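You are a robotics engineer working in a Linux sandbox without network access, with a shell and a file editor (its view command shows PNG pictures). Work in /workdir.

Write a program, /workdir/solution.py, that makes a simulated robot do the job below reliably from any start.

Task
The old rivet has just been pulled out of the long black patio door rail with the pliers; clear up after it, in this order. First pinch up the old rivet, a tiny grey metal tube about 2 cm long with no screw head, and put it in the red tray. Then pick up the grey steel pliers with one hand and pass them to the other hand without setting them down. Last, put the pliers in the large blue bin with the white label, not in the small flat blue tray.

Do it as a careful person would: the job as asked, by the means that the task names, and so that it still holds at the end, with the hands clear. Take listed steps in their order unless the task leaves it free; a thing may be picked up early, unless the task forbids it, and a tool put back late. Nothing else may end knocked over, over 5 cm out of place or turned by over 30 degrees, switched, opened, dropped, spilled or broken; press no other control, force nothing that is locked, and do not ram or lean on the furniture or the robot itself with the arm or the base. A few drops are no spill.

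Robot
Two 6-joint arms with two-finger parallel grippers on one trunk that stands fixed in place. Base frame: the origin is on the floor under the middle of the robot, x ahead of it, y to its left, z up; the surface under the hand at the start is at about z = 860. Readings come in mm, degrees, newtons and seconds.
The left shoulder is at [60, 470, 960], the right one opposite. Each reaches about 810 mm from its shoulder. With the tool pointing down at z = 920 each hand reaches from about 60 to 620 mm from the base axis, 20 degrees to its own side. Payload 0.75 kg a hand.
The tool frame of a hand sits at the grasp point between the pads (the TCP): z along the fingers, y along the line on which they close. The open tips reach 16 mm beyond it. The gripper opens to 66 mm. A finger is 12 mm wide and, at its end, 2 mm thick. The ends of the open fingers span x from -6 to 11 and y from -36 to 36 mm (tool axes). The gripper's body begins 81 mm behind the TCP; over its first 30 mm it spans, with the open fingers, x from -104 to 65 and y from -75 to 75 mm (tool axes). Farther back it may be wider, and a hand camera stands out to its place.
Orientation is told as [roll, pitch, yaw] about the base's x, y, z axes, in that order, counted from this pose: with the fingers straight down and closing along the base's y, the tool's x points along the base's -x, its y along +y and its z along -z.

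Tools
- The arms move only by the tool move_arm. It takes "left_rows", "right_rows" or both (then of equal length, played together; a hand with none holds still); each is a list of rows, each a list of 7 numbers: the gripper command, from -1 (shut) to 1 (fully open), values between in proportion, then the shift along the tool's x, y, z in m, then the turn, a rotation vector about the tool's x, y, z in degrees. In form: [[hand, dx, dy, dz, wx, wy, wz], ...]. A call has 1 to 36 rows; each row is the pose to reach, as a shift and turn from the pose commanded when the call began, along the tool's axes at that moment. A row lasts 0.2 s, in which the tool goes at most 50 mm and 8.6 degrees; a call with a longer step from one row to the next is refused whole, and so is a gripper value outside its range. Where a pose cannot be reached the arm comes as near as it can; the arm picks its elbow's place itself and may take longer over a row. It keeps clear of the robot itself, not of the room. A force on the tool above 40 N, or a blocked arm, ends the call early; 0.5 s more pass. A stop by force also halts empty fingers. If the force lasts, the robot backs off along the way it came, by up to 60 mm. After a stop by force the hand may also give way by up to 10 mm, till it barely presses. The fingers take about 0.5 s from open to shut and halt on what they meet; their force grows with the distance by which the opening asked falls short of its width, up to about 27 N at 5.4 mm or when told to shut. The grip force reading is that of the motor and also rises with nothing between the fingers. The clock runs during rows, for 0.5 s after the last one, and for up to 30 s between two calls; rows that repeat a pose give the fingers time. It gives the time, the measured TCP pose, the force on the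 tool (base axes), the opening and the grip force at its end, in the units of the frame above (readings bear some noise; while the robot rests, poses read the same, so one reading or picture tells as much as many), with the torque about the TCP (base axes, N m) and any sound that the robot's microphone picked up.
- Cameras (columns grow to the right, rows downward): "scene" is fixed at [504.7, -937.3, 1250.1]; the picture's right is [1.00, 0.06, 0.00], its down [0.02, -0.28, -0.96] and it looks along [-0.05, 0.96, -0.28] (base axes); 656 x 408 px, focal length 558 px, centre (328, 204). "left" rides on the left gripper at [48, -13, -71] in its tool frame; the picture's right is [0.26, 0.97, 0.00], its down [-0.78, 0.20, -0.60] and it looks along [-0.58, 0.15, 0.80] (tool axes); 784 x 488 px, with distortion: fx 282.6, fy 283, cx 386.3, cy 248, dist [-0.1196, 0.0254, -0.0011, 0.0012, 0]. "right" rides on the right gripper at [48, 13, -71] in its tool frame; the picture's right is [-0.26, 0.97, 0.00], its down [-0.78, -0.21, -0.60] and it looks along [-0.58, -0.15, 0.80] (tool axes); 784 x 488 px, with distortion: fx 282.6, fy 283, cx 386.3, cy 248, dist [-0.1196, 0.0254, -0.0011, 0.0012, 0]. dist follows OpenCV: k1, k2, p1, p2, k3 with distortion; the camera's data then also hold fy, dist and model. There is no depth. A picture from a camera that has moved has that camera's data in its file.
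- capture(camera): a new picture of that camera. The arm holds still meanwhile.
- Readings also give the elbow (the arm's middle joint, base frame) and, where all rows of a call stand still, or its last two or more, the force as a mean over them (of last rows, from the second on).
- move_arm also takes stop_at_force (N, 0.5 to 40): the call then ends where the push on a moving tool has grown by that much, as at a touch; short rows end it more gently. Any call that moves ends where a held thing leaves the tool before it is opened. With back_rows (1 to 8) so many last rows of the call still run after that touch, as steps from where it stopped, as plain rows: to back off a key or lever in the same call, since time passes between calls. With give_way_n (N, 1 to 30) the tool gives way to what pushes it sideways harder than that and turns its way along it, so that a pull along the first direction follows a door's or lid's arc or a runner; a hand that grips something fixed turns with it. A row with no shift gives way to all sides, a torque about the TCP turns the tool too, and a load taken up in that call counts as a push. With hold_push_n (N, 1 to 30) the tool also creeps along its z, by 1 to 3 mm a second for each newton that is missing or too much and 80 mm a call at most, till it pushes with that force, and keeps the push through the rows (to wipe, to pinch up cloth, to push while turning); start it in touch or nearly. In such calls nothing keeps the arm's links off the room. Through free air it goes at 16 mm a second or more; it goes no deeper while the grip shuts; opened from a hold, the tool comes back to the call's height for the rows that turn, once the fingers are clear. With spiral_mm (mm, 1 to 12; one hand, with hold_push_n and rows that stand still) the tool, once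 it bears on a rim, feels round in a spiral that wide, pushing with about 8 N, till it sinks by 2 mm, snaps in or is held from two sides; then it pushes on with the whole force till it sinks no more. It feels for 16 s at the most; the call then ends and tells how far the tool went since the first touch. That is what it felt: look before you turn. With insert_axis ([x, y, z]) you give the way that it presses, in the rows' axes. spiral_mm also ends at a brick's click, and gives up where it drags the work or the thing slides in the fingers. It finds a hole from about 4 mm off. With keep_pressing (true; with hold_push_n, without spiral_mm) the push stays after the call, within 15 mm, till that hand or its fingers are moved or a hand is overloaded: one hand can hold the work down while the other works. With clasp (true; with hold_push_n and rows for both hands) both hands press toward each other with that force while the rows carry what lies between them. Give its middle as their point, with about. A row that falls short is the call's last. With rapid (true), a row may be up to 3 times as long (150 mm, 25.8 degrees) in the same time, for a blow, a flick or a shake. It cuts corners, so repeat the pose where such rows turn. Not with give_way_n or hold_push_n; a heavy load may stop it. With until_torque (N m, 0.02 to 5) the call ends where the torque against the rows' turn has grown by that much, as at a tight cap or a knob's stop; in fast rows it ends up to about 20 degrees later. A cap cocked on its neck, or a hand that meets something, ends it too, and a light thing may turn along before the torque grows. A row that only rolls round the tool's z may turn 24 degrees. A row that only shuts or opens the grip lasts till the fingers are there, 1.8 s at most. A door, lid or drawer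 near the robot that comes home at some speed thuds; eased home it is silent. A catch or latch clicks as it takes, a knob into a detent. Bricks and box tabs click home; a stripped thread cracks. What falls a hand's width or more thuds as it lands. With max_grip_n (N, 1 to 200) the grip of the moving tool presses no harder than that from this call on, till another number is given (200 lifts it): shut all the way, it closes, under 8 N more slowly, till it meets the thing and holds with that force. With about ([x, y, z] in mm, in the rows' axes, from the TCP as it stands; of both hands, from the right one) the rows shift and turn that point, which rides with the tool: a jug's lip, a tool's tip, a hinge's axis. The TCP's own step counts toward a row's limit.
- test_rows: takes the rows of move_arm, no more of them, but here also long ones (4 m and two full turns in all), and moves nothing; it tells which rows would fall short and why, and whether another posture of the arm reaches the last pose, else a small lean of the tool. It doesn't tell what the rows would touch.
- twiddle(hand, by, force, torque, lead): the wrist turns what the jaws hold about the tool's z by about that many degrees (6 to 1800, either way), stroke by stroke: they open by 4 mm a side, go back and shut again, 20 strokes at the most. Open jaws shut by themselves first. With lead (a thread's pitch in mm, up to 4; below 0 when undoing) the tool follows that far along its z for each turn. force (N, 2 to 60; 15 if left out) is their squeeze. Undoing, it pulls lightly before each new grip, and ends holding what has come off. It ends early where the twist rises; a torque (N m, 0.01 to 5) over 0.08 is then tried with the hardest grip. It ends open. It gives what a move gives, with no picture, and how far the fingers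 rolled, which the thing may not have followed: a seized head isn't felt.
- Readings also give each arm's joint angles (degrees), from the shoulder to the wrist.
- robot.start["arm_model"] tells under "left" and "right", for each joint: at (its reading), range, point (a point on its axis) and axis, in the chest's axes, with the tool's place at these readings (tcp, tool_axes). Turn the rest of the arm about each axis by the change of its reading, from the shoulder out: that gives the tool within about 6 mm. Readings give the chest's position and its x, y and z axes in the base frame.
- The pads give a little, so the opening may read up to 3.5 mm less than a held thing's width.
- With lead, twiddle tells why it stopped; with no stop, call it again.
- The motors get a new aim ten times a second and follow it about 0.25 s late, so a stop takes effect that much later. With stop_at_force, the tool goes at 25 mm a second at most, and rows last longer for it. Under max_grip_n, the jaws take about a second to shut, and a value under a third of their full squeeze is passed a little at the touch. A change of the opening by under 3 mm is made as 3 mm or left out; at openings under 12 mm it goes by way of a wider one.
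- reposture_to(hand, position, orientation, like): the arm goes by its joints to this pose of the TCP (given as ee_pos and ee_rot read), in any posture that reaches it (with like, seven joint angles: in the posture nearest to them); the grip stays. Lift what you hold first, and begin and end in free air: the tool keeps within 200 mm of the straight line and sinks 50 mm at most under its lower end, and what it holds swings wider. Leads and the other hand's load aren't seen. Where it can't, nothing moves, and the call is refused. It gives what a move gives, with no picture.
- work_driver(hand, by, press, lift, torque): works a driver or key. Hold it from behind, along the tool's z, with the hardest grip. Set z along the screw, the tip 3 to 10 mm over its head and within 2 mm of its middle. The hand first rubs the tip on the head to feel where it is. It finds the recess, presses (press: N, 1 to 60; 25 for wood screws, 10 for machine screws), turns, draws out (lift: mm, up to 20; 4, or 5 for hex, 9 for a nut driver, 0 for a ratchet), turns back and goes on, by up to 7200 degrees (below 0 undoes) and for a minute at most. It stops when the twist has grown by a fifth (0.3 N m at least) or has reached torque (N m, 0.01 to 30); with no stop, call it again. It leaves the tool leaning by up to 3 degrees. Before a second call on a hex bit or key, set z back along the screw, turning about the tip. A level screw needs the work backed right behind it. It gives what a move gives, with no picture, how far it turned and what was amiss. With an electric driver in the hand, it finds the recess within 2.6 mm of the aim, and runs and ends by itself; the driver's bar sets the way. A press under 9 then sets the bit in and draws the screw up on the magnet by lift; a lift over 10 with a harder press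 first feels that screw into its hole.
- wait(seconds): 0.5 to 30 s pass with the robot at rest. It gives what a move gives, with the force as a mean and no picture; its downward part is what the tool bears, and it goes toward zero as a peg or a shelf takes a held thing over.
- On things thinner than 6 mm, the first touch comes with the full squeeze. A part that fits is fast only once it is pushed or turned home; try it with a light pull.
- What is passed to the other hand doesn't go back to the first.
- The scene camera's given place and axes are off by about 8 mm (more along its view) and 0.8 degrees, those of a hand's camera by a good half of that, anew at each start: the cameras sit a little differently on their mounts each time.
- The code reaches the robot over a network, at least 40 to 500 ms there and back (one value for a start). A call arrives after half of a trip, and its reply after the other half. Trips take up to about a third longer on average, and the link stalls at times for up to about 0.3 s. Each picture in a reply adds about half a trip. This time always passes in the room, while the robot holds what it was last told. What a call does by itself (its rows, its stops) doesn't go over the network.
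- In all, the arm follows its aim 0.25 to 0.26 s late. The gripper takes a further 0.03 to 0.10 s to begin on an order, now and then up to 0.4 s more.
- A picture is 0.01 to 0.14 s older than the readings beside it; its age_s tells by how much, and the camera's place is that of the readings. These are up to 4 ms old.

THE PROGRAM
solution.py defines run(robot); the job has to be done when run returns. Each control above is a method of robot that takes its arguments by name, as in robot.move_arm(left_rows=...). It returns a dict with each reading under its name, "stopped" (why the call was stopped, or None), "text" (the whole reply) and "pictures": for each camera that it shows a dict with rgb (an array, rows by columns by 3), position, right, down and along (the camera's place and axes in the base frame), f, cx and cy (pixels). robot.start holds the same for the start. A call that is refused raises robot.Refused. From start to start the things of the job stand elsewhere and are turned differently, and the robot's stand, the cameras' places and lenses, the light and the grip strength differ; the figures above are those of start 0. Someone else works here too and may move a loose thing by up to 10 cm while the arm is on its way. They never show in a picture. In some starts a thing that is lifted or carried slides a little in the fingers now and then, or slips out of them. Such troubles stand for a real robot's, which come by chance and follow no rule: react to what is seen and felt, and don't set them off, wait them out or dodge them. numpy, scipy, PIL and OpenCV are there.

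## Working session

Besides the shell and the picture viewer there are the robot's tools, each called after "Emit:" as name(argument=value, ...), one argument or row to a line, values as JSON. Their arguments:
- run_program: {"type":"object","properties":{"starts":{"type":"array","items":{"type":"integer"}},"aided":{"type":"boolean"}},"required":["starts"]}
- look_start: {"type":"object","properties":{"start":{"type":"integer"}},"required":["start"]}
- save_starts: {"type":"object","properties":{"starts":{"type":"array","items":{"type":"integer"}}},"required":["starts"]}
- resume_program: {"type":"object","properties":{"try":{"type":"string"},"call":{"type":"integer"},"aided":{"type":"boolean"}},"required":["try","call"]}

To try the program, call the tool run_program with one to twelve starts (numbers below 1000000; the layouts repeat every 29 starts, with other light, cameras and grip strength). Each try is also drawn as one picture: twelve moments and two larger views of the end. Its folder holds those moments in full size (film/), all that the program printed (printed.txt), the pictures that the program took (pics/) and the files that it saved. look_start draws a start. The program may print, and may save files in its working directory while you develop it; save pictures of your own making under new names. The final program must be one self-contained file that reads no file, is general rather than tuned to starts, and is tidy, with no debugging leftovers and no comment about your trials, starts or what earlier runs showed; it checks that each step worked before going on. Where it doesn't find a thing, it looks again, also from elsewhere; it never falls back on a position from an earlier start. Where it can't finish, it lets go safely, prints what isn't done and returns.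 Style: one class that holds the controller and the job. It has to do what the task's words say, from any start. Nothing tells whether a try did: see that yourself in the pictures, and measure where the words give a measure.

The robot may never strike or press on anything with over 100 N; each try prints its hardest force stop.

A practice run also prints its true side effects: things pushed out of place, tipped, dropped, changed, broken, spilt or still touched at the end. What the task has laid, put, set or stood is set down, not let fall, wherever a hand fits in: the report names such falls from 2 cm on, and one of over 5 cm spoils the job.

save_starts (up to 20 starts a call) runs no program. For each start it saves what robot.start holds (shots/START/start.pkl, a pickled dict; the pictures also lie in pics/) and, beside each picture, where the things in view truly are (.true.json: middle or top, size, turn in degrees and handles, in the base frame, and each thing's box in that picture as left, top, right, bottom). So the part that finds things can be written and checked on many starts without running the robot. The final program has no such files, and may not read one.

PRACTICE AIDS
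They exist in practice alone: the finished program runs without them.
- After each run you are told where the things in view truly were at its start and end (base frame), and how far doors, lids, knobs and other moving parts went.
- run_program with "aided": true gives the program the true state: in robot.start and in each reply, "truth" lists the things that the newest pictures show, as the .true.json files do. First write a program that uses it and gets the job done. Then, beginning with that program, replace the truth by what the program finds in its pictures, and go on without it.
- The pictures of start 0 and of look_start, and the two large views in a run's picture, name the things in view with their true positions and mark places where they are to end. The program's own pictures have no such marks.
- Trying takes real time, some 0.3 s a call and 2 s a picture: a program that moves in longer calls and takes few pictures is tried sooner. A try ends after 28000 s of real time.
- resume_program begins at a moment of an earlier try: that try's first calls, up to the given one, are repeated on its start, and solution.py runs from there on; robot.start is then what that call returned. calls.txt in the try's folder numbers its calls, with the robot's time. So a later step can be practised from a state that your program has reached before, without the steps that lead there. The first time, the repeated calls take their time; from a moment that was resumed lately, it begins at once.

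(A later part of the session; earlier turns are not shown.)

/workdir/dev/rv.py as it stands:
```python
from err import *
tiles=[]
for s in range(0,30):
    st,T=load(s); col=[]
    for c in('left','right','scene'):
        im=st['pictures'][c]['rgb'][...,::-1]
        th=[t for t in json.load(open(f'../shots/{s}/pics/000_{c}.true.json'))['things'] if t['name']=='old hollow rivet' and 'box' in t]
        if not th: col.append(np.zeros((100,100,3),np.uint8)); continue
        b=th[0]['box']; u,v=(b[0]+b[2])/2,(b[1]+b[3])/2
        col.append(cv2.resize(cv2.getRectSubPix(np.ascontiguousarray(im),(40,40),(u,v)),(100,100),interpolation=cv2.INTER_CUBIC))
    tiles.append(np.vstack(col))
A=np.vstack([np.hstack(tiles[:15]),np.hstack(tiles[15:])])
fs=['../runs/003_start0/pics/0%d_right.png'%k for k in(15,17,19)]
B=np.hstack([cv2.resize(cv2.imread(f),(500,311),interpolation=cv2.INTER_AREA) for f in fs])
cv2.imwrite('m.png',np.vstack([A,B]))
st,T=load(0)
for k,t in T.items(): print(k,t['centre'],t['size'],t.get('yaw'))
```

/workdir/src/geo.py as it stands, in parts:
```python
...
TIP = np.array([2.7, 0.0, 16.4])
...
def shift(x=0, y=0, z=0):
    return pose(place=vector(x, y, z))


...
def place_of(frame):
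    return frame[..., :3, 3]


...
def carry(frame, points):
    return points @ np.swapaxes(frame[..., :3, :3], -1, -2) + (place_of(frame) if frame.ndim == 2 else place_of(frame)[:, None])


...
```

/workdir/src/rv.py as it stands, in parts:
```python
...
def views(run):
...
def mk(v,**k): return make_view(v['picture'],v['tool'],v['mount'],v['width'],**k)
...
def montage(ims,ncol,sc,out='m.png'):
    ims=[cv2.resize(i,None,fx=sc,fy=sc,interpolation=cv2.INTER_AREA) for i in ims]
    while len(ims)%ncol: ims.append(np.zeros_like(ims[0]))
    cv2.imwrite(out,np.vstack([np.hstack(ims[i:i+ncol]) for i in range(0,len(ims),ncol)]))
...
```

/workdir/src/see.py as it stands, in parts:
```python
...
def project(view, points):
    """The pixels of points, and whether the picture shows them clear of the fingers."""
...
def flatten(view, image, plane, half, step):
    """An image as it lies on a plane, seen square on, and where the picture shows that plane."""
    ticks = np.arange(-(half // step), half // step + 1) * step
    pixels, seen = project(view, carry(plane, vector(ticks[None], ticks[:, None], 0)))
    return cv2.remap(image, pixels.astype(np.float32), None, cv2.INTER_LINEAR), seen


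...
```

```bash
cd /workdir/src; sed -n 1,300p ctl.py
```

```text
from plan import *
class Job:
    """Controls the two arms and does the job."""

    def __init__(self, robot):
        self.robot, self.state = robot, robot.start
        self.left, self.right = self.new_hand('left'), self.new_hand('right')
        self.boxes = {}
        self.clutter = np.zeros((2 * int(MAP_HALF // MAP_STEP) + 1,) * 2, bool)
        self.rivet_at = self.pliers_at = self.receiver = None
        self.fumbled = False
        self.left_to_do = ['put the rivet in the red tray', 'pass the pliers to the other hand', 'put the pliers in the blue bin']

    # Controller

    def new_hand(self, name):
        start = self.robot.start
        tool, chain = read_pose(start, name), chain_of(start, name)
        nominal = inv(tool) @ camera_of(start['pictures'][name])
        return Rec(name=name, chain=chain, side=np.sign(chain.shoulder[1]), aim=tool, opening=FULL_OPENING, load=None,
                   nominal=nominal, mount=nominal, mount_fit=0.0, tilt=np.eye(3),
                   home=shift(270, 0.75 * chain.shoulder[1], BENCH_Z + 260) @ DOWN,
                   sag=np.array([0, -1.2, -0.25, 0, -0.1, 0]), friction=np.array([0.19, 0.85, 0.32, 0.23, 0.22, 0.2]))

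    def other(self, hand):
        return self.left if hand is self.right else self.right

    def tool(self, hand):
        """The tool's pose as read, with the tilt that the pictures have shown."""
        return turned(hand.tilt, read_pose(self.state, hand.name))

    def tip(self, hand):
        return carry(self.tool(hand), TIP)

    def joints(self, hand):
        return inverse(hand.chain, read_pose(self.state, hand.name))[0]

    def joints_for(self, hand, tools):
        return inverse(hand.chain, within_reach(hand.chain, turned(hand.tilt.T, tools)))[0]

    def room(self, hand, tools):
        return inverse(hand.chain, turned(hand.tilt.T, tools))[1]

    def width(self, hand):
        return self.state[hand.name + '_grip_width']

    def load_parts(self, hand):
        return [carry(hand.load.pose, part) for part in hand.load.parts] if hand.load else []

    def send(self, hand, aims, **options):
        """Play tool poses as rows. False if the arm was stopped on the way."""
        for first in range(0, len(aims), 36):
            part = np.array(aims[first:first + 36])
            steps = inv(hand.aim) @ part
            grip = np.full(len(part), 2 * hand.opening / FULL_OPENING - 1)
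            rows = np.column_stack([grip, place_of(steps) / 1000, turn_of(steps)])
            self.state = self.robot.move_arm(**{hand.name + '_rows': rows.tolist()}, **options)
            hand.aim = read_pose(self.state, hand.name) if self.state['stopped'] else part[-1]
            if self.state['stopped']:
                return False
        return True

    def follow(self, hand, path, pace=1.0, free=True):
        """Take the joints along a path, leading each by the sag and friction that it has shown so far.

        A free move ends with the lead for friction taken back, so that the arm doesn't creep on.
        """
        leads, way = [], np.zeros(6)
        for step in np.diff(path, axis=0):
            way = np.clip(way + step / 0.12, -1, 1)
            leads.append(hand.sag + hand.friction * way)
        course = np.vstack([inverse(hand.chain, hand.aim)[0], path[1:] + leads])
        poses = forward(hand.chain, course)
        steps = inv(poses[:-1]) @ poses[1:]
        effort = np.max([norm(place_of(steps), axis=1) / 30, norm(turn_of(steps), axis=1) / 5.5,
                         np.abs(np.diff(course, axis=0)).max(1) / 6], 0)
        effort = np.r_[0, np.cumsum(effort + 1e-6)] / pace
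        count = int(effort[-1]) + 3
        speed = np.minimum(np.minimum(np.arange(count), np.arange(count)[::-1]) + 1, 3)
        marks = np.cumsum(speed) / speed.sum() * effort[-1]
        rows = np.column_stack([np.interp(marks, effort, column) for column in course.T])
        ending = [rows[-1], rows[-1], path[-1] + hand.sag] if free else [rows[-1]]
        arrived = self.send(hand, forward(hand.chain, np.vstack([rows, *ending])))
        if arrived and free:
            miss = np.clip(path[-1] - self.joints(hand), -1.5, 1.5)
            hand.sag += 0.4 * miss
            hand.friction = np.clip(hand.friction + 0.25 * miss * way, 0.05, 1.6)
        return arrived

    def slide(self, hand, goal, pace=0.6, free=True):
        """Move the tool on a straight line."""
        here = self.tool(hand)
        part, step = np.linspace(0, 1, 25)[:, None], inv(here) @ goal
        path = self.joints_for(hand, here @ shift(*(part * place_of(step)).T) @ spin(*(part * turn_of(step)).T))
        return self.follow(hand, path, pace, free)

    def settle(self, hand, goal, within=3.0):
        """Slide to a pose and correct until the fingertips are read there."""
        for _ in range(4):
            if not self.slide(hand, goal):
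                return False
            if norm(self.tip(hand) - carry(goal, TIP)) < within:
                break
        return True

    def rise(self, hand, height=TRAVEL_HEIGHT):
        """Take the fingertips up to a height over the bench, along their own axis as far as that is steep."""
        missing, tool = BENCH_Z + height - self.tip(hand)[2], self.tool(hand)
        if missing > 15:
            way = UP if hand.load else unit(UP - tool[:3, 2])
            self.slide(hand, pose(place=way * missing / way[2]) @ tool, 0.5 if hand.load else 0.8)

    def travel(self, hand, goal):
        """Go to a pose by the joints, in an arc that keeps the hand and its load above the things on the bench."""
        self.rise(hand)
        points = np.vstack([hand_points(FULL_OPENING), *self.load_parts(hand)])
        path = np.linspace(self.joints(hand), self.joints_for(hand, goal), 40)
        arc = np.sin(np.linspace(0, np.pi, 40))[:, None] * [0, -2, 0, 0, 0, 0]
        for _ in range(15):
            lowest = carry(forward(hand.chain, path), points)[..., 2].min(1)
            if lowest.min() > min(lowest[0], lowest[-1], BENCH_Z + TRAVEL_HEIGHT) - 3:
                break
            path = path + arc
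        return self.follow(hand, path, 0.6 if hand.load else 1.0)

    def set_out(self, hand, goal, opening=FULL_OPENING):
        """Travel with the other arm out of the way; empty fingers take an opening once they are clear of the bench."""
        self.park(self.other(hand))
        self.rise(hand)
        hand.opening = 0 if self.holds(hand) else opening
        return self.travel(hand, goal)

    def park(self, hand):
        for _ in range(3):
            if norm(place_of(self.tool(hand)) - place_of(hand.home)) > 40:
                self.rise(hand)
                hand.opening = 0 if self.holds(hand) else FULL_OPENING
                self.travel(hand, hand.home)

    def touch(self, hand, goal):
        """Bring the fingertips down at a pose until they rest on what lies there, pressing lightly."""
        step = pose(place=3.5 * unit(goal[:3, 2] - UP))
        if not self.slide(hand, goal @ shift(z=-2), 0.35, free=False):
            return False
        for _ in range(7):
            before = self.tip(hand)[2]
            if not self.send(hand, [step @ hand.aim] * 2):
                return False
            if before - self.tip(hand)[2] < 1.0 and self.state[hand.name + '_contact_force'][2] > 7:
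                break
        press = 5 + 16 * abs(goal[2, 1])
        return self.send(hand, [shift(z=-press) @ forward(hand.chain, self.joints(hand) + hand.sag)] * 2)

    def grip(self, hand, opening, **options):
        hand.opening = float(np.clip(opening, 0, FULL_OPENING))
        for _ in range(3):
            if self.send(hand, [hand.aim] * 4, **options):
                break

    def seize(self, hand, widths, held, parts=()):
        """Shut the fingers on a thing at a pose in the tool's frame. They open again unless it has the right width."""
        opening = hand.opening
        self.grip(hand, 0)
        if widths[0] < self.width(hand) < widths[1]:
            hand.load = Rec(pose=held, parts=parts)
        else:
            self.grip(hand, opening)
        return hand.load is not None

    def holds(self, hand):
        """Whether the fingers still have their load."""
        if self.width(hand) < EMPTY_WIDTH:
            hand.load = None
        return hand.load is not None

    def let_go(self, hand, by=14):
        hand.load = None
        self.grip(hand, self.width(hand) + by, max_grip_n=200)

    # Looking

    def view_of(self, hand, picture):
        if hand.mount_fit < 0.85 and self.width(hand) > FULL_OPENING - 1:
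            mount, fit = calibrate_mount(picture, hand.nominal, self.width(hand))
            if fit > hand.mount_fit:
                hand.mount, hand.mount_fit = mount, fit
        tool = turned(hand.tilt, camera_of(picture) @ inv(hand.nominal))
        return make_view(picture, tool, hand.mount, self.width(hand), self.load_parts(hand))

    def look(self, hand):
        return self.view_of(hand, self.robot.capture(camera=hand.name)['pictures'][hand.name])

    def level(self, hand, view, frame):
        """Learn the hand's true tilt from a thing that lies flat; returns that thing's corrected frame."""
        turn = spin(*np.degrees(np.cross(frame[:3, 2], UP)))[:3, :3]
        hand.tilt = turn @ hand.tilt
        correction = turned(turn, view.tool) @ inv(view.tool)
        view.tool, view.camera = correction @ view.tool, correction @ view.camera
        return correction @ frame

    def see_boxes(self, hand, view):
        """Update the places of the tray and the bin; returns the kinds that the view shows."""
        view.boxes = []
        for kind in sorted(BOXES, key=lambda kind: -getattr(view, kind).sum()):
            box = find_box(view, kind, WORK_AREA, 400, (4, 0.7 if view.boxes else 2.5))
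            if box and tilt_of(box.pose) < 9:
                self.boxes[kind] = box.pose if view.boxes else self.level(hand, view, box.pose)
                view.boxes.append(kind)
        return view.boxes

    def see_clutter(self, view):
        (low, low_seen), (high, high_seen) = (flatten(view, view.clutter, WORK_AREA @ shift(z=z), MAP_HALF, MAP_STEP) for z in (10, 35))
        solid = cv2.morphologyEx(((low > 0.5) & (high > 0.5)).astype(np.uint8), cv2.MORPH_OPEN, np.ones((3, 3))) > 0
        self.clutter = np.where(low_seen & high_seen, solid, self.clutter)

    def gaze(self, hand, target, distance=250, aside=0):
        """Look at a place on the bench from above, past the fingertips. A hand that holds the pliers leaves it to the other."""
        hand = self.other(hand) if self.load_parts(hand) else hand
        eye, way = place_of(hand.mount), place_of(target) - hand.chain.shoulder
        trial = grid(yaw=np.degrees(np.arctan2(way[1], way[0])) + aside + np.array([-30, 0, 30]), pitch=range(-50, 21, 5))
        tools = (shift(target[0, 3], target[1, 3], BENCH_Z) @ spin(z=trial.yaw) @ spin(y=trial.pitch) @ DOWN
                 @ shift(*-(eye + distance * unit(TIP + [20, 0, 0] - eye))))
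        cost = lack(self.room(hand, tools), 20, 10) + ((trial.pitch - 5) / 20) ** 2 + ((trial.yaw - trial.yaw.mean()) / 30) ** 2
        cost += lack(tools[:, 2, 3], BENCH_Z + TRAVEL_HEIGHT + 15, 5)
        self.set_out(hand, tools[cost.argmin()])
        view = self.look(hand)
        self.see_boxes(hand, view)
        self.see_clutter(view)
        return view

    def outlooks(self, hand, hint, distance=250):
        """Views from ever more places: of the place where a thing is expected, then of the whole work area."""
        if hint is not None:
            for aside in (0, 70):
                yield self.gaze(hand, hint, distance, aside * hand.side), hint
        for aside, (x, y) in product((0, -45), SURVEY_SPOTS):
            hand, spot = self.left if y > 0 else self.right, shift(x, y, BENCH_Z)
            yield self.gaze(hand, spot, distance, aside * hand.side), spot

    def nearer_hand(self, frame):
        return self.left if frame is not None and frame[1, 3] > 0 else self.right

    def locate_box(self, hand, kind):
        for view, _ in self.outlooks(hand, self.boxes.get(kind), 290):
            if kind in view.boxes:
                return view
        raise LookupError(f'the {kind} was not found')

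    def inside(self, kind, frame, margin=0):
        return kind in self.boxes and (np.abs(place_of(inv(self.boxes[kind]) @ frame)[:2]) < BOXES[kind][:2] / 2 - margin).all()

    def holder_of(self, frame):
        return next((kind for kind in BOXES if self.inside(kind, frame)), None)

    def first_look(self):
        for hand in (self.left, self.right):
            view = self.view_of(hand, self.robot.start['pictures'][hand.name])
            self.see_boxes(hand, view)
            self.see_clutter(view)
            pliers = find_pliers(view, [WORK_AREA @ shift(z=4)], 350, hinges=(9,))
            if pliers:
                self.pliers_at = pliers.pose @ shift(PLIERS_MIDDLE)

    # Choosing poses

    def crowding(self, points, within=None):
        """A cost for sets of points that come near the tray, the bin or other things on the bench."""
        cost = sum(lack(box_gap(box, BOXES[kind], points, kind == within).min(-1), 11, 2.5) for kind, box in self.boxes.items())
        free = cv2.distanceTransform((~self.clutter).astype(np.uint8), cv2.DIST_L2, 3) * MAP_STEP
        side = sample(free, (points - place_of(WORK_AREA))[..., :2] / MAP_STEP + len(free) // 2)
        return cost + (0 if within else lack(np.maximum(side, points[..., 2] - BENCH_Z - 50).min(-1), 20, 8))

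    def choose(self, hand, tools, cost, opening, within=None):
        """The index and the cost of the best of some tool poses for a hand."""
        room = self.room(hand, tools)
        cost = cost + lack(room, 12, 10) + lack(room, 0, 0.7)
        short = np.argsort(cost)[:1500]
        points = hand_points(opening)
        placed = carry(tools[short], points)
        cost = cost[short] + self.crowding(placed, within) + lack(placed[:, points[:, 2] < -70, 2].min(1), BENCH_Z + 35, 5)
        return short[cost.argmin()], cost.min()

    def rivet_grasp(self, hand, rivet):
        """The tool's pose for pinching the rivet, in the frame of the ground under it."""
        trial = grid(yaw=[turn + skew for turn in (0, 180) for skew in (-24, -12, 0, 12, 24)], pitch=range(-40, 41, 5), roll=range(-32, 33, 4))
        grasps = on_ground(leaning(trial.yaw, trial.pitch, trial.roll), RIVET_OPENING)
        twist = self.joints_for(hand, rivet @ grasps)[:, 5]
        cost = (trial.roll / 12) ** 2 + (trial.pitch / 25) ** 2 + (np.sin(np.radians(trial.yaw)) / 0.2) ** 2 + (twist / 200) ** 2
        best, cost = self.choose(hand, rivet @ grasps, cost, RIVET_OPENING, self.holder_of(rivet))
        return Rec(tool=grasps[best], cost=cost)

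    def rivet_drop(self, hand):
        """The tool's pose for leaving the rivet on the tray's floor."""
        tray = self.boxes['tray']
        way = place_of(tray) - hand.chain.shoulder
        trial = grid(back=(0, 15, 30), yaw=(-30, 0, 30), pitch=range(-45, 1, 3), lift=(0, 6, 12))
        tools = (pose(place=place_of(tray)) @ spin(z=np.degrees(np.arctan2(way[1], way[0])))
                 @ shift(-trial.back, 0, BOX_WALL + 2 + trial.lift) @ on_ground(leaning(trial.yaw, trial.pitch, 0), 6))
        cost = (trial.back / 20) ** 2 + (trial.yaw / 40) ** 2 + (trial.pitch / 30) ** 2 + (trial.lift / 7) ** 2
        best, cost = self.choose(hand, tools, cost, 16, 'tray')
```

```bash
cd /workdir/src; sed -n 300,600p ctl.py; cat dbg.py; cat rv.py; cat t11.py; cat lg.sh; cat build.py
```

```text
        best, cost = self.choose(hand, tools, cost, 16, 'tray')
        return Rec(tool=tools[best], cost=cost)

    def pliers_grasp(self, hand, pliers, wanted):
        """The best grasp of the lying pliers; those not of the wanted kind only serve to draw them nearer."""
        options = []
        for kind, (xs, sides, rolls, opening) in PLIERS_GRASPS.items():
            trial = grid(x=xs, side=sides, yaw=(0, 180), pitch=range(-40, 41, 5), roll=range(-rolls, rolls + 1, 4))
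            lines = grip_line(trial.x, trial.side, pliers.hinge)
            grasps = shift(z=-PLIERS_THICKNESS / 2) @ on_ground(leaning(trial.yaw, trial.pitch, trial.roll), opening)
            tools = pliers.pose @ lines @ grasps
            cost = ((trial.roll / (0.4 * rolls)) ** 2 + (trial.pitch / 25) ** 2 + ((trial.x - xs[0]) / 25) ** 2 + trial.yaw / 300
                    + (self.joints_for(hand, tools)[:, 5] / 250) ** 2 + 6 * (kind != wanted))
            if kind == wanted == 'balance':
                stowing = np.array([self.stowing(hand, held[None]).cost for held in inv(lines @ grasps)[trial.roll == 0]])
                cost += np.repeat(stowing - stowing.min(), len(cost) // len(stowing)) / 10
            best, cost = self.choose(hand, tools, cost, opening, self.holder_of(pliers.pose @ shift(PLIERS_BALANCE)))
            options.append(Rec(final=kind == wanted, x=trial.x[best], side=trial.side[best], tool=grasps[best], opening=opening, cost=cost))
        return min(options, key=lambda option: option.cost)

    def stowing(self, hand, holds):
        """The best of the given holds of the pliers, and the tool's pose for laying them on the bin's floor."""
        trial = grid(hold=range(len(holds)), way=range(4), slope=(-5, 0, 5, 10), roll=range(-15, 16, 5), lift=(0, 4, 8, 12, 16, 20, 25, 30, 36))
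        hold = trial.hold.astype(int)
        lying = diagonals()[trial.way.astype(int)] @ shift(PLIERS_BALANCE) @ spin(y=-trial.slope) @ spin(x=trial.roll) @ shift(-PLIERS_BALANCE)
        tools = lying @ inv(holds)[hold]
        lowest = np.minimum(carry(lying, pliers_points())[..., 2].min(1), carry(tools, fingertips(44))[..., 2].min(1))
        raised = shift(z=BOX_WALL + 1 + trial.lift - lowest)
        tools = self.boxes['bin'] @ raised @ tools
        fall = (raised @ lying @ shift(PLIERS_BALANCE))[:, 2, 3] - BOX_WALL - PLIERS_THICKNESS / 2
        cost = ((fall / 7) ** 2 + lack(-fall, -38, 1) + ((180 - tilt_of(tools)) / 30) ** 2 + (trial.slope / 12) ** 2
                + (self.joints_for(hand, tools)[:, 5] / 150) ** 2)
        best, cost = self.choose(hand, tools, cost, 44, 'bin')
        return Rec(held=holds[hold[best]], tool=tools[best], fall=fall[best], cost=cost)

    def taking(self, hand):
        return self.stowing(hand, body_holds(180, -np.arange(0, 37, 4.0)))

    def meeting(self, giver, taken):
        """The giver's pose for the pass: the pliers stand upright between the hands."""
        taker = self.other(giver)
        side = taker.side
        trial = grid(x=(420, 470), y=(-90, -30, 30), z=(230, 270), yaw=range(-30, 31, 15), tip=range(-20, 31, 10), turn=range(-40, 41, 20))
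        frames = (shift(trial.x, side * trial.y, BENCH_Z + trial.z) @ spin(z=trial.yaw) @ spin(x=side * trial.tip) @ spin(y=trial.turn)
                  @ pose(np.column_stack([UP, [side, 0, 0], [0, side, 0]])) @ shift(-PLIERS_BALANCE))
        giving, taking = frames @ FLIP @ inv(giver.load.pose), frames @ inv(taken)
        cost = (trial.yaw / 40) ** 2 + (trial.turn / 30) ** 2 + ((trial.tip - 10) / 20) ** 2 + trial.z / 100 + ((trial.y + 30) / 100) ** 2
        for hand, tools in ((giver, giving), (taker, taking), (taker, taking @ shift(z=-110))):
            joints = self.joints_for(hand, tools)
            lowest = carry(tools, np.vstack([hand_points(FULL_OPENING), [0, 0, -hand.chain.hand]]))[..., 2].min(1)
            cost += lack(self.room(hand, tools), 30, 8) + lack(joints[:, 4], 30, 8) + (joints[:, 3] / 150) ** 2 + (joints[:, 5] / 200) ** 2
            cost += lack(lowest, BENCH_Z + 120, 10)
        return giving[cost.argmin()]

    # Carrying and setting down

    def bring(self, hand, kind, plan, heights):
        """Lower the load into a box in stages, looking at the box from each. False if the load was lost."""
        for attempt in range(4):
            self.set_out(hand, shift(z=heights[0]) @ plan().tool)
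            for height in heights[:-1] + heights[-1:] * 4:
                before = self.boxes[kind]
                if height < heights[0] and self.holds(hand):
                    self.settle(hand, shift(z=height) @ plan().tool, 5)
                if not self.holds(hand):
                    return False
                seen = kind in self.see_boxes(hand, self.look(hand))
                if height == heights[-1] and apart(self.boxes[kind], before) < 8:
                    break
            if seen or attempt > 1:
                goal = plan().tool
                if self.settle(hand, shift(z=heights[-1] - 12) @ goal) and self.slide(hand, goal, 0.35):
                    return self.holds(hand)
            if not self.holds(hand):
                return False
            self.locate_box(hand, kind)
        raise LookupError(f'the {kind} could not be reached')

    def put_down(self, hand):
        """Lay what a hand holds on a free place of the bench; returns that place."""
        trial = grid(x=range(440, 641, 40), y=range(-320, 321, 40), yaw=range(0, 360, 30))
        spots = shift(trial.x, trial.y, BENCH_Z + PLIERS_THICKNESS / 2) @ spin(z=trial.yaw)
        lying = spots @ shift(-PLIERS_MIDDLE if hand.load.parts else 0)
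        tools = lying @ inv(hand.load.pose)
        cost = self.crowding(carry(spots @ shift(-PLIERS_MIDDLE), pliers_points(12))) + apart(spots, self.tool(hand)) / 200
        best, _ = self.choose(hand, tools, cost + (self.joints_for(hand, tools)[:, 5] / 150) ** 2, 44)
        self.set_out(hand, shift(z=TRAVEL_HEIGHT) @ tools[best])
        self.touch(hand, shift(z=8) @ tools[best])
        self.let_go(hand)
        return spots[best]

    # The rivet

    def rivet_near(self, view, spot, radius):
        """The ground under the likeliest rivet that a view shows near a spot, or None. Screws in the flat blue tray don't count."""
        ground = levelled(spot, BENCH_Z + (BOX_WALL if self.holder_of(spot) else 0))
        for rivet in find_rivets(view, ground, radius):
            beside = project(view, carry(rivet.pose, vector(0, [-8, 8], 0)))[0]
            if sample(view.bin, beside).mean() < 0.5 or self.inside('bin', rivet.pose):
                return rivet.pose @ shift(z=-RIVET_SIZE[1] / 2)
        return None

    def locate_rivet(self, hand, carried):
        """Where the rivet lies. Once it has been carried, the tray is searched first."""
        for view, spot in self.outlooks(hand, self.rivet_at):
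            if carried and 'tray' in view.boxes and speck_in_tray(view, self.boxes['tray']):
                return self.boxes['tray']
            rivet = self.rivet_near(view, spot, 190)
            if rivet is not None:
                return rivet
        raise LookupError('the rivet was not found')

    def pinch_rivet(self, hand, rivet):
        """Go down on the rivet, looking again on the way. True if it ends up between the fingers."""
        grasp = self.rivet_grasp(hand, rivet)
        self.set_out(hand, rivet @ grasp.tool @ shift(z=-TRAVEL_HEIGHT), RIVET_OPENING)
        for height, tolerance in ((55, 35), (18, 10)):
            self.settle(hand, rivet @ grasp.tool @ shift(z=-height))
            seen = self.rivet_near(self.look(hand), rivet, 45)
            if seen is None or apart(seen, rivet) > tolerance:
                return False
            seen = seen if seen[:3, 0] @ rivet[:3, 0] > 0 else seen @ spin(z=180)
            if abs(turn_of(inv(rivet) @ seen)[2]) > 25:
                return False
            self.rivet_at = rivet = seen
        return self.touch(hand, rivet @ grasp.tool) and self.seize(hand, RIVET_WIDTHS, inv(grasp.tool))

    def clear_rivet(self, carried=False):
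        hand = self.nearer_hand(self.rivet_at)
        for _ in range(10):
            self.rivet_at = rivet = self.locate_rivet(hand, carried)
            if self.inside('tray', rivet):
                return
            for kind in BOXES:
                if kind not in self.boxes:
                    self.locate_box(hand, kind)
            hand = min((self.right, self.left), key=lambda hand: self.rivet_grasp(hand, rivet).cost + self.rivet_drop(hand).cost)
            if self.pinch_rivet(hand, rivet):
                carried = True
                if self.bring(hand, 'tray', lambda: self.rivet_drop(hand), (130, 60)):
                    self.let_go(hand, 12)
                self.rivet_at = pose(place=self.tip(hand))
        raise LookupError('the rivet could not be put in the tray')

    # The pliers

    def pliers_near(self, view, spot):
        """The pliers as a view shows them: on the bin's floor, on the bench, or propped up on something."""
        if 'bin' in view.boxes:
            floor = self.boxes['bin'] @ shift(-PLIERS_MIDDLE, 0, BOX_WALL + PLIERS_THICKNESS / 2)
            pliers = find_pliers(peer_into(view, self.boxes['bin'], BOXES['bin']), [floor], 40, doubt=(3, 2))
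            if pliers:
                return pliers
        flat = levelled(spot, BENCH_Z + PLIERS_THICKNESS / 2) @ shift(-PLIERS_MIDDLE)
        pliers = find_pliers(view, [flat], 200, doubt=(4, 1.5 if view.boxes else 2.5))
        if not self.fumbled or (pliers and pliers.fit > 0.8):
            return pliers
        propped = find_pliers(view, [shift(z=z) @ flat for z in (12, 30)], 200, doubt=(15, 15))
        return max(filter(None, (pliers, propped)), key=lambda found: found.fit, default=None)

    def locate_pliers(self, hand):
        for view, spot in self.outlooks(hand, self.pliers_at):
            pliers = self.pliers_near(view, spot)
            if pliers:
                self.pliers_at = pliers.pose @ shift(PLIERS_MIDDLE)
                return pliers
        raise LookupError('the pliers were not found')

    def grasp_pliers(self, hand, pliers, grasp):
        """Go down on the pliers, looking again on the way. True if they end up between the fingers."""
        def goal(back=0):
            return pliers.pose @ grip_line(grasp.x, grasp.side, pliers.hinge) @ grasp.tool @ shift(z=-back)

        self.set_out(hand, goal(TRAVEL_HEIGHT + 20))
        for back, opening, tolerance, doubt in ((75, FULL_OPENING, 35, (4, 2)), (24, grasp.opening, 10, (1.5, 0.7))):
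            hand.opening = opening
            self.settle(hand, goal(back))
            pliers = find_pliers(self.look(hand), [pliers.pose], tolerance, 15, (pliers.hinge,), doubt)
            if pliers is None:
                return False
            self.pliers_at = pliers.pose @ shift(PLIERS_MIDDLE)
        return self.touch(hand, goal()) and self.seize(hand, HANDLE_WIDTHS if grasp.side else BODY_WIDTHS, inv(goal()) @ pliers.pose, PLIERS_BLOCKS)

    def draw_nearer(self, hand):
        """Slide the gripped pliers over free bench toward the hand's shoulder, and let go."""
        pliers = self.tool(hand) @ hand.load.pose
        way = hand.chain.shoulder - place_of(pliers)
        trial = grid(length=range(30, 111, 20), angle=np.arctan2(way[1], way[0]) + np.radians(range(-75, 76, 15)))
        moves = vector(trial.length * np.cos(trial.angle), trial.length * np.sin(trial.angle), 0)
        swept = np.concatenate([carry(pliers, pliers_points(10)) + part * moves[:, None] for part in (0.5, 1)], 1)
        beyond = norm((place_of(pliers @ shift(-75)) + moves - hand.chain.shoulder)[:, :2], axis=1) - 650
        tools = pose(place=moves + [0, 0, 4]) @ self.tool(hand)
        cost = self.crowding(swept) + self.crowding(carry(tools, hand_points(50))) + (np.maximum(beyond, 0) / 25) ** 2 + trial.length / 100
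        self.slide(hand, tools[cost.argmin()], 0.35)
        self.slide(hand, shift(z=-4) @ tools[cost.argmin()], 0.35, free=False)
        self.let_go(hand)
        self.pliers_at = pose(place=moves[cost.argmin()]) @ self.pliers_at

    def pass_pliers(self, giver, grasp):
        """Hand the pliers over. The giver opens only once the other hand has them."""
        taker = self.other(giver)
        taken = self.taking(taker).held
        self.travel(giver, self.meeting(giver, taken))

        def goal(back=0):
            return pliers.pose @ spin(z=grasp.side * pliers.hinge / 2) @ inv(taken) @ shift(z=-back)

        for attempt in range(3):
            if not self.holds(giver):
                return False
            pinch = self.tool(giver) @ shift(*TIP)
            guesses = [pinch @ spin(y=droop) @ TIP_TO_TOOL @ giver.load.pose @ FLIP for droop in (0, -12, 12, -24, 24)]
            pliers, seen = Rec(pose=guesses[0], hinge=5.0), False
            (self.slide if attempt else self.travel)(taker, goal(120))
            for back, radius, doubt in ((70 + 15 * attempt, 40, (8, 10)), (30, 14, (4, 4))):
                self.settle(taker, goal(back))
                found = find_pliers(self.look(taker), [pliers.pose] if seen else guesses, radius, 15, (0, 11, 22), doubt)
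                pliers, seen = found or pliers, seen or found is not None
            if (seen or attempt > 1) and self.holds(giver) and self.settle(taker, goal()) and self.seize(taker, BODY_WIDTHS, taken, PLIERS_BLOCKS):
                self.let_go(giver, 16)
                self.slide(giver, self.tool(giver) @ shift(z=-100))
                self.receiver = taker
                return self.holds(taker)
            self.slide(taker, self.tool(taker) @ shift(z=-60))
        return False

    def stow_pliers(self, hand):
        """Lay the pliers along the bin's diagonal. False if they were lost on the way."""
        along = np.interp(self.width(hand), *BODY_TAPER) - place_of(inv(hand.load.pose) @ shift(*TIP) @ shift(z=-TAKE_DEPTH))[0]
        hand.load.pose = hand.load.pose @ shift(-along)
        if not self.bring(hand, 'bin', lambda: self.stowing(hand, hand.load.pose[None]), (150, 110, 80)):
            return False
        self.grip(hand, 0, max_grip_n=3)
        self.let_go(hand)
        self.slide(hand, shift(z=TRAVEL_HEIGHT) @ self.tool(hand))
        self.pliers_at = self.boxes['bin']
        return True

    def next_grasp(self, pliers):
        """The hand that is to pick the pliers up, its grasp, and whether a pass has to follow."""
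        if self.receiver:
            grasp = self.pliers_grasp(self.receiver, pliers, 'balance')
            if grasp.cost < 40:
                return self.receiver, grasp, False
        options = [(hand, self.pliers_grasp(hand, pliers, 'handle'), True) for hand in (self.right, self.left)]
        return min(options, key=lambda option: option[1].cost + self.taking(self.other(option[0])).cost)

    def clear_pliers(self):
        self.locate_box(self.other(self.nearer_hand(self.pliers_at)), 'bin')
        for _ in range(12):
            pliers = self.locate_pliers(self.nearer_hand(self.pliers_at))
            if self.receiver and all(self.inside('bin', pliers.pose @ shift(x)) for x in (20, -135)):
                return
            hand, grasp, passing = self.next_grasp(pliers)
            if not self.grasp_pliers(hand, pliers, grasp):
                continue
            if not grasp.final:
                self.draw_nearer(hand)
                continue
            self.rise(hand)
            if passing and self.holds(hand) and self.pass_pliers(hand, grasp):
                hand, passing = self.receiver, False
            if passing and self.holds(hand):
                self.pliers_at = self.put_down(hand)
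            elif not (self.holds(hand) and self.stow_pliers(hand)):
                self.pliers_at, self.fumbled = pose(place=self.tip(hand)), True
        raise LookupError('the pliers could not be put in the bin')

    def run(self):
        try:
            self.first_look()
            self.clear_rivet()
            self.left_to_do.pop(0)
            self.clear_pliers()
            self.left_to_do.clear()
        except (LookupError, self.robot.Refused) as trouble:
            print(f'Not done: {", ".join(self.left_to_do[-1:] if self.receiver else self.left_to_do)} ({trouble}).')
        for hand in (self.left, self.right):
            if self.holds(hand):
                self.put_down(hand)
            self.park(hand)


def run(robot):
    Job(robot).run()


import pickle,time,traceback,warnings
warnings.filterwarnings('ignore',message='Gimbal')
np.set_printoptions(precision=1,suppress=True,linewidth=220)
LOG=open('log.txt','w'); VIEWS=[]; CALL=[0]
def log(*a): print(f'[{CALL[0]}]',*[f'{x:.2f}' if isinstance(x,float) else x for x in a],file=LOG,flush=True)
class Spy:
    def __init__(s,r): s.r=r; s.start=r.start; s.Refused=r.Refused; s.truth=None; s.keep(r.start)
    def keep(s,rep):
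        if rep.get('truth'): s.truth={**(s.truth or {}),**{t['name']:t for t in rep['truth']}}
    def __getattr__(s,n):
        def f(**k):
            rep=getattr(s.r,n)(**k); CALL[0]+=1; s.keep(rep)
            if n!='capture':
                h='left' if 'left_rows' in k or k.get('hand')=='left' else 'right'
                log('   ',n[:4],h[0],'t',rep.get('time_s'),rep.get(h+'_ee_pos'),rep.get(h+'_ee_rot'),'F',rep.get(h+'_contact_force'),'w',rep.get('left_grip_width'),rep.get('right_grip_width'),'g',rep.get(h+'_grip_force'),rep.get('stopped') or '',[l for l in rep.get('text','').split('\n') if any(w in l for w in('reach','ound','thud','clear','short','leaves','left the'))] or '')
                if rep.get('stopped'): log('STOP',rep['stopped'],'|',' '.join(l for l in rep['text'].split('\n') if not l.startswith(('left_','right_','chest','time'))))
            return rep
        return f
_vo=Job.view_of
def view_of(self,hand,picture):
    v=_vo(self,hand,picture); VIEWS.append(dict(call=CALL[0],hand=hand.name,picture={k:x for k,x in picture.items() if k!='rgb'},camera=v.camera,tool=v.tool,mount=hand.mount,tilt=hand.tilt,width=self.width(hand),held=self.load_parts(hand),truth=self.robot.truth)); pickle.dump(VIEWS,open('views.pkl','wb')); return v
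Job.view_of=view_of
_fo=Job.follow
def follow(self,hand,path,*a,**k):
    r=_fo(self,hand,path,*a,**k); log('      miss',carry(read_pose(self.state,hand.name),TIP)-carry(forward(hand.chain,path[-1]),TIP),'q',np.round(path[-1]).astype(int)); return r
Job.follow=follow
def brief(r):
    if r is None: return 'None'
    if isinstance(r,list): return '['+', '.join(map(brief,r))+']'
    if isinstance(r,np.ndarray) and r.shape==(4,4): return f'<{place_of(r)} {Rotation.from_matrix(r[:3,:3]).as_euler("xyz",degrees=True)}>'
    if isinstance(r,Rec): return r.name if hasattr(r,'chain') else 'view' if hasattr(r,'lens') else '{'+' '.join(f'{k}={brief(v)}' for k,v in vars(r).items())+'}'
    if isinstance(r,float): return f'{r:.2f}'
    if isinstance(r,np.ndarray) and r.size>12: return 'array'
    return str(r)
def traced(name):
    f=globals()[name]
    def g(*a,**k):
        r=f(*a,**k); log('  ',name,*[x for x in a if isinstance(x,str)],brief(r)); return r
    globals()[name]=g
for n in('find_box','find_pliers','find_rivets','speck_in_tray'): traced(n)
def tracem(name):
    f=getattr(Job,name)
    def g(self,*a,**k):
        if name[:5] not in('rivet','plier','stowi','meeti','level','touch','seize','next_','takin'): log('>>',name,*[brief(x) for x in a if not callable(x)])
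        r=f(self,*a,**k); log('<<',name,*([self.width(a[0])] if name in('seize','stowing') else []),*([brief(x) for x in r] if isinstance(r,tuple) else [brief(r)]),*([turn_of(pose(a[0].tilt))] if name=='level' else [])); return r
    setattr(Job,name,g)
for n in('rivet_grasp','rivet_drop','pliers_grasp','stowing','meeting','level','pinch_rivet','bring','seize','put_down','locate_box','locate_rivet','locate_pliers','grasp_pliers','draw_nearer','pass_pliers','stow_pliers','touch'):
    if hasattr(Job,n): tracem(n)
def run(robot):
    j=Job(Spy(robot))
    try: j.run()
    finally: log('mounts',j.left.mount_fit,place_of(j.left.mount),j.right.mount_fit,place_of(j.right.mount),'t',j.state['time_s'])
import pickle,glob,sys,time
from ctl import *
import see
np.set_printoptions(precision=1,suppress=True,linewidth=200)
def views(run):
    d='/workdir/runs/'+run; V=pickle.load(open(d+'/views.pkl','rb'))
    fs=[f for f in sorted(glob.glob(d+'/pics/*.png')) if 'scene' not in f]
    import json
    meta=[(f,np.array(json.load(open(f[:-4]+'.json'))['position'])) for f in fs]
    used=set()
    for v in V:
        c=[(norm(p-v['picture']['position']),f) for f,p in meta if f.endswith(v['hand']+'.png') and f not in used]
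        c=[x for x in c if x[0]<0.3] or [min(c)]
        v['file']=c[0][1]; used.add(v['file']); v['name']=v['file'].split('/')[-1][:-4]
        v['picture']['rgb']=cv2.imread(v['file'])[...,::-1].copy()
    return V
def mk(v,**k): return make_view(v['picture'],v['tool'],v['mount'],v['width'],**k)
def dots(im,view,pts,col):
    px,sh=project(view,pts)
    for p,s in zip(px,sh):
        if np.isfinite(p).all() and np.abs(p).max()<2000: cv2.circle(im,tuple(np.round(p).astype(int)),1,col if s else (90,90,90),-1)
def montage(ims,ncol,sc,out='m.png'):
    ims=[cv2.resize(i,None,fx=sc,fy=sc,interpolation=cv2.INTER_AREA) for i in ims]
    while len(ims)%ncol: ims.append(np.zeros_like(ims[0]))
    cv2.imwrite(out,np.vstack([np.hstack(ims[i:i+ncol]) for i in range(0,len(ims),ncol)]))
def label(im,t): cv2.putText(im,t,(5,24),0,0.8,(0,255,255),2,cv2.LINE_AA); return im
from rv import *
src=open('see.py').read().replace("    if 18 < length < 28","    print('   ',place_of(frame),'L %.1f W %.1f ends %.2f sides %.2f %.2f col %.2f'%(length,width,ends,*sides,colour))\n    if 18 < length < 28")
G={}; exec(src,G)
for run in ('009_start7','009_start19','009_start17','009_start0'):
    V=views(run)
    for v in V[2:5]:
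        t=v['truth']['old hollow rivet']['centre']; print(run,v['name'],t,'tip',carry(v['tool'],TIP))
        G['find_rivets'](mk(v),shift(t[0],t[1],860),45)
#!/bin/bash
# lg.sh run [from to]
grep -v "move \|miss\|find_box [a-z]* None\|<< level" /workdir/runs/$1/log.txt | awk -v a=${2:-0} -v b=${3:-9999} '{n=substr($1,2)+0; if(n>=a&&n<=b)print}' | sed 's/  */ /g; s/hinge=0.00 //; s/pose=//g; s/\[ /[/g' | cut -c1-${W:-200}
import sys,re
out=[]
for f in sys.argv[1:]:
    out+= [l for l in open('/workdir/src/'+f) if not re.match(r'from (geo|see|ctl|plan) import',l)]
open('/workdir/solution.py','w').writelines(out)
```

```bash
cd /workdir/src; python3 t11.py 2>&1 | tail -50; cat off.py; ls; ls ../runs ../shots | head -80
```

```text
009_start7 004_right [420.0, -80.0, 862.0] tip [ 363.3  -57.8 1023.7]
    [426.5 -76.8 862.5] L 24.3 W 3.8 ends 0.00 sides 0.00 0.00 col 0.00
009_start7 010_right [420.0, -80.0, 862.0] tip [423.8 -76.  915. ]
    [422.5 -75.7 862.5] L 24.2 W 10.2 ends 0.03 sides 0.00 0.00 col 0.00
009_start7 014_right [420.0, -80.0, 862.0] tip [ 387.   -90.4 1013.1]
    [424.1 -77.4 862.5] L 23.8 W 5.0 ends 0.00 sides 0.00 0.00 col 0.00
009_start19 004_right [420.0, -30.0, 862.0] tip [ 353.2  -45.  1021.6]
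    [421.7 -31.7 862.5] L 25.6 W 5.4 ends 0.00 sides 0.00 0.00 col 0.00
009_start19 012_right [420.0, -30.0, 862.0] tip [422.4 -29.5 922.6]
    [419.3 -26.2 862.5] L 21.7 W 9.2 ends 0.19 sides 0.00 0.00 col 0.00
009_start19 016_right [420.0, -30.0, 862.0] tip [ 373.9  -35.9 1008.3]
    [420.2 -30.6 862.5] L 25.1 W 4.7 ends 0.00 sides 0.00 0.00 col 0.00
009_start17 004_right [370.0, 70.0, 862.0] tip [ 365.   -49.1 1023.6]
    [381.2  70.8 862.5] L 20.0 W 7.5 ends 0.00 sides 0.00 0.00 col 0.00
009_start17 009_right [370.0, 70.0, 862.0] tip [365.8  62.8 914.5]
    [371.   71.2 862.5] L 25.5 W 4.4 ends 0.00 sides 0.00 0.00 col 0.00
009_start17 012_right [370.0, 70.0, 862.0] tip [367.5  71.  879.4]
    [371.4  71.5 862.5] L 26.5 W 4.7 ends 0.00 sides 0.00 0.00 col 0.00
009_start0 004_right [370.0, -30.0, 862.0] tip [ 360.5  -47.4 1024.7]
    [379.3 -21.8 862.5] L 23.7 W 3.9 ends 0.00 sides 0.00 0.00 col 0.00
    [412.  -16.  862.5] L 28.2 W 9.7 ends 0.79 sides 0.00 0.47 col 0.00
    [401.2 -44.9 862.5] L 28.3 W 9.8 ends 0.18 sides 0.02 0.48 col 0.04
009_start0 008_right [370.0, -30.0, 862.0] tip [361.4 -20.1 919.3]
    [371.2 -22.7 862.5] L 24.2 W 4.4 ends 0.00 sides 0.00 0.00 col 0.00
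009_start0 013_right [370.0, -30.0, 862.0] tip [367.7 -22.1 879.4]
    [370.8 -21.8 862.5] L 24.9 W 6.8 ends 0.00 sides 0.00 0.00 col 0.00
import sys,time,pickle,json
from see import *
np.set_printoptions(precision=1,suppress=True,linewidth=200)
def load(s):
    st=pickle.load(open(f'/workdir/shots/{s}/start.pkl','rb')); T={}
    for c in ('scene','left','right'):
        for t in json.load(open(f'/workdir/shots/{s}/pics/000_{c}.true.json'))['things']: T[t['name']]=t
    return st,T
def startview(st,h):
    p=st['pictures'][h]; tool=read_pose(st,h); nom=inv(tool)@camera_of(p); m,q=calibrate_mount(p,nom,st[h+'_grip_width'])
    return make_view(p,tool@m,finger_mask(lens_of(p),m,st[h+'_grip_width'])),q,m,nom
def tpl(T):
    t=T['slip-joint pliers']; return shift(*t['centre'][:2],864)@spin(z=t['yaw'])@shift(58,6.5)@spin(z=-5.5)
if __name__=='__main__':
  for s in range(int(sys.argv[1]),int(sys.argv[2])):
    st,T=load(s)
    for h in('right','left'):
        v,q,m,nom=startview(st,h); t0=time.time(); out=f'{s} {h[0]} q{q:.2f}'; C=shift(550,-50,860); cor=None
        for k,n in(('tray','red scrap tray'),('bin','blue roller bin')):
            b=find_box(v,k,C,400); tt=shift(*T[n]['centre'][:2],860)@spin(z=T[n]['yaw'])
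            if b is None: out+=f' | {k} none'; continue
            if np.cos(np.radians(yaw_of(b.pose)-yaw_of(tt)))<0: tt=tt@spin(z=180)
            c=tt@inv(b.pose); tool=read_pose(st,h)
            out+=f' | {k} {b.score:.2f} {b.fit:.2f} {b.shown:.2f} {place_of(c@tool)-place_of(tool)}{turn_of(c)}'
        p=find_pliers(v,shift(600,-150,864),300)
        out+=' | pl '+('none' if p is None else f'{p.score:.2f} {p.fit:.2f} {p.shown:.2f} {place_of(p.pose)-place_of(tpl(T))} {turn_of(inv(tpl(T))@p.pose)[2]:.0f} h{p.hinge:.0f}')
        out+=' | rv '+' '.join(f"{r.score:.2f}:{norm(place_of(r.pose)-T['old hollow rivet']['centre']):.0f}({r.length:.0f}x{r.width:.0f})" for r in find_rivets(v,shift(450,0,860),260))
        print(out,f'{time.time()-t0:.1f}s')
build.py
ctl.py
dbg.py
fake.py
geo.py
half.png
lg.sh
m.png
off.py
off2.py
pl_off.py
plan.py
rv.py
rvd.py
see.py
see_old.py
t1.py
t10.py
t11.py
t2.py
t3.py
t4.py
t5.py
t6.py
t7.py
t8.py
t9.py
../runs:
003_start0
004_start0
005_start1
005_start2
005_start3
006_start0
007_start0
008_start0
009_start0
009_start17
009_start19
009_start7

../shots:
0
1
10
11
12
13
14
15
16
17
18
19
2
20
21
22
23
24
25
26
27
28
29
3
30
4
5
58
6
7
8
9
```

```bash
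cd /workdir/src; cat > t12.py <<'E'
from rv import *
ims=[]
for run in ('009_start7','009_start19','009_start17','009_start0','008_start0'):
    try: V=views(run)
    except Exception as e: print(run,e); continue
    n=0
    for v in V[2:12]:
        t=v['truth']['old hollow rivet']; c=t['centre']
        if abs(c[2]-862)>2: continue
        try: view=mk(v)
        except Exception: break
        px,sh=project(view,np.array([c],float))
        if not sh[0]: continue
        f=shift(*c[:2],862.5)
        ch=[flatten(view,v['picture']['rgb'][...,k].astype(np.float32),f,24,0.2)[0] for k in (2,1,0)]
        im=np.clip(np.dstack(ch),0,255).astype(np.uint8).copy()
        cv2.putText(im,f"{run[4:]} {v['name'][:5]} z{carry(v['tool'],TIP)[2]-860:.0f}",(2,14),0,0.45,(0,0,255),1)
        ims.append(im); n+=1
        if n>=4: break
montage(ims,6,1.0)
E
python3 t12.py
```

```text
(no output)
```

View /workdir/src/m.png

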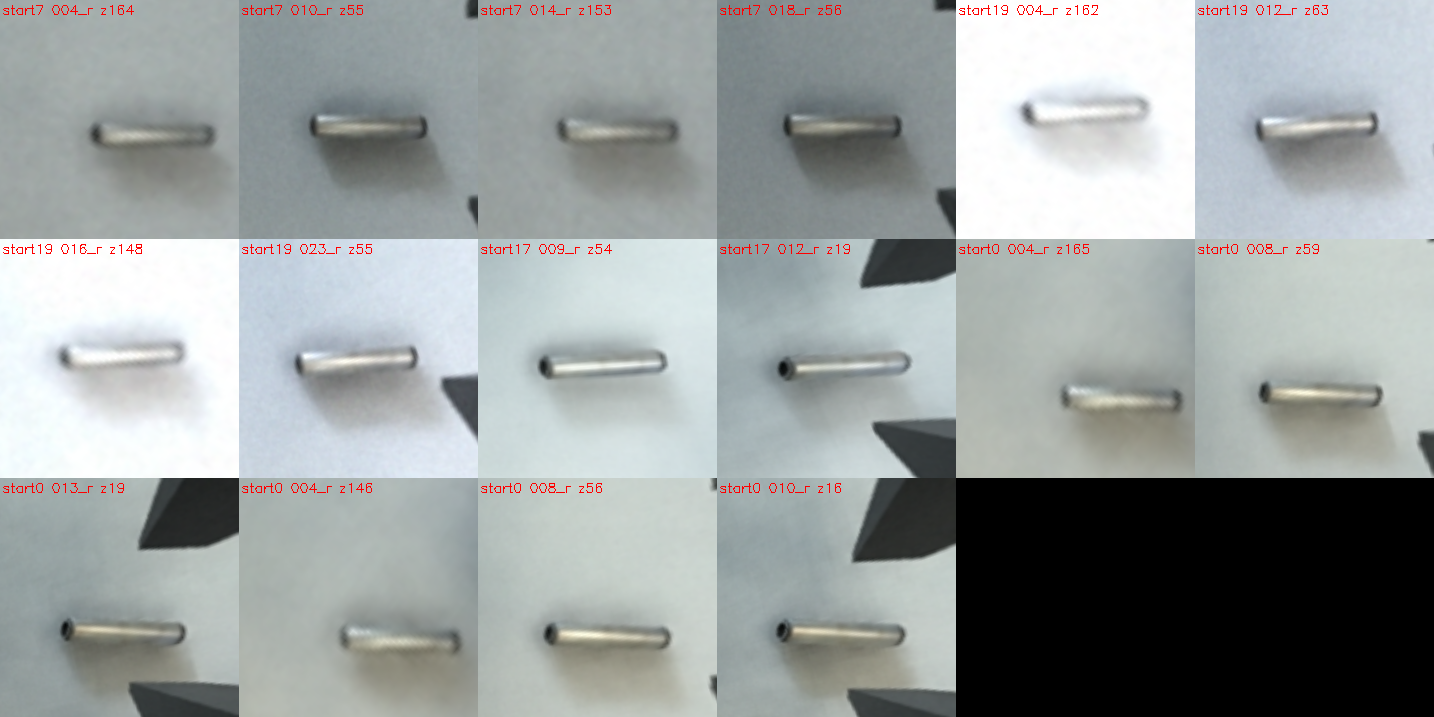

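```bash
cd /workdir/src; cat > t13.py <<'E'
from rv import *
ims=[]
for run in ('009_start7','009_start19','009_start17','009_start0'):
    V=views(run); n=0
    for v in V[2:12]:
        t=v['truth']['old hollow rivet']; c=t['centre']
        if abs(c[2]-862)>2: continue
        view=mk(v); px,sh=project(view,np.array([c],float))
        if not sh[0]: continue
        f=shift(c[0]+2,c[1]+2,862.5); step=0.33
        light,seen=flatten(view,view.light,f,22,step)
        px=norm(place_of(f)-place_of(view.camera))/283
        g=cv2.GaussianBlur(light,(0,0),1)
        a=np.hypot(*np.gradient(g))*seen
        fine=g-cv2.GaussianBlur(light,(0,0),(1.0+0.8*px)/step)
        b=np.sqrt(cv2.GaussianBlur(fine**2,(0,0),1.5))*seen
        c_=np.hypot(*np.gradient(fine))*seen
        y,x=(np.indices(light.shape)-len(light)//2)*step
        w=(abs(x)<16)&(abs(y)<6.5)
        row=[np.clip(m/np.percentile(m[w],95),0,1) for m in (a,b,c_)]
        row=[np.dstack([m*255,m*255,np.where(m>0.35,255,m*255)]).astype(np.uint8) for m in row]
        ims.append(np.vstack(row)); n+=1
        if n>=3: break
montage(ims,11,1.0)
E
python3 t13.py
```

```text
(no output)
```

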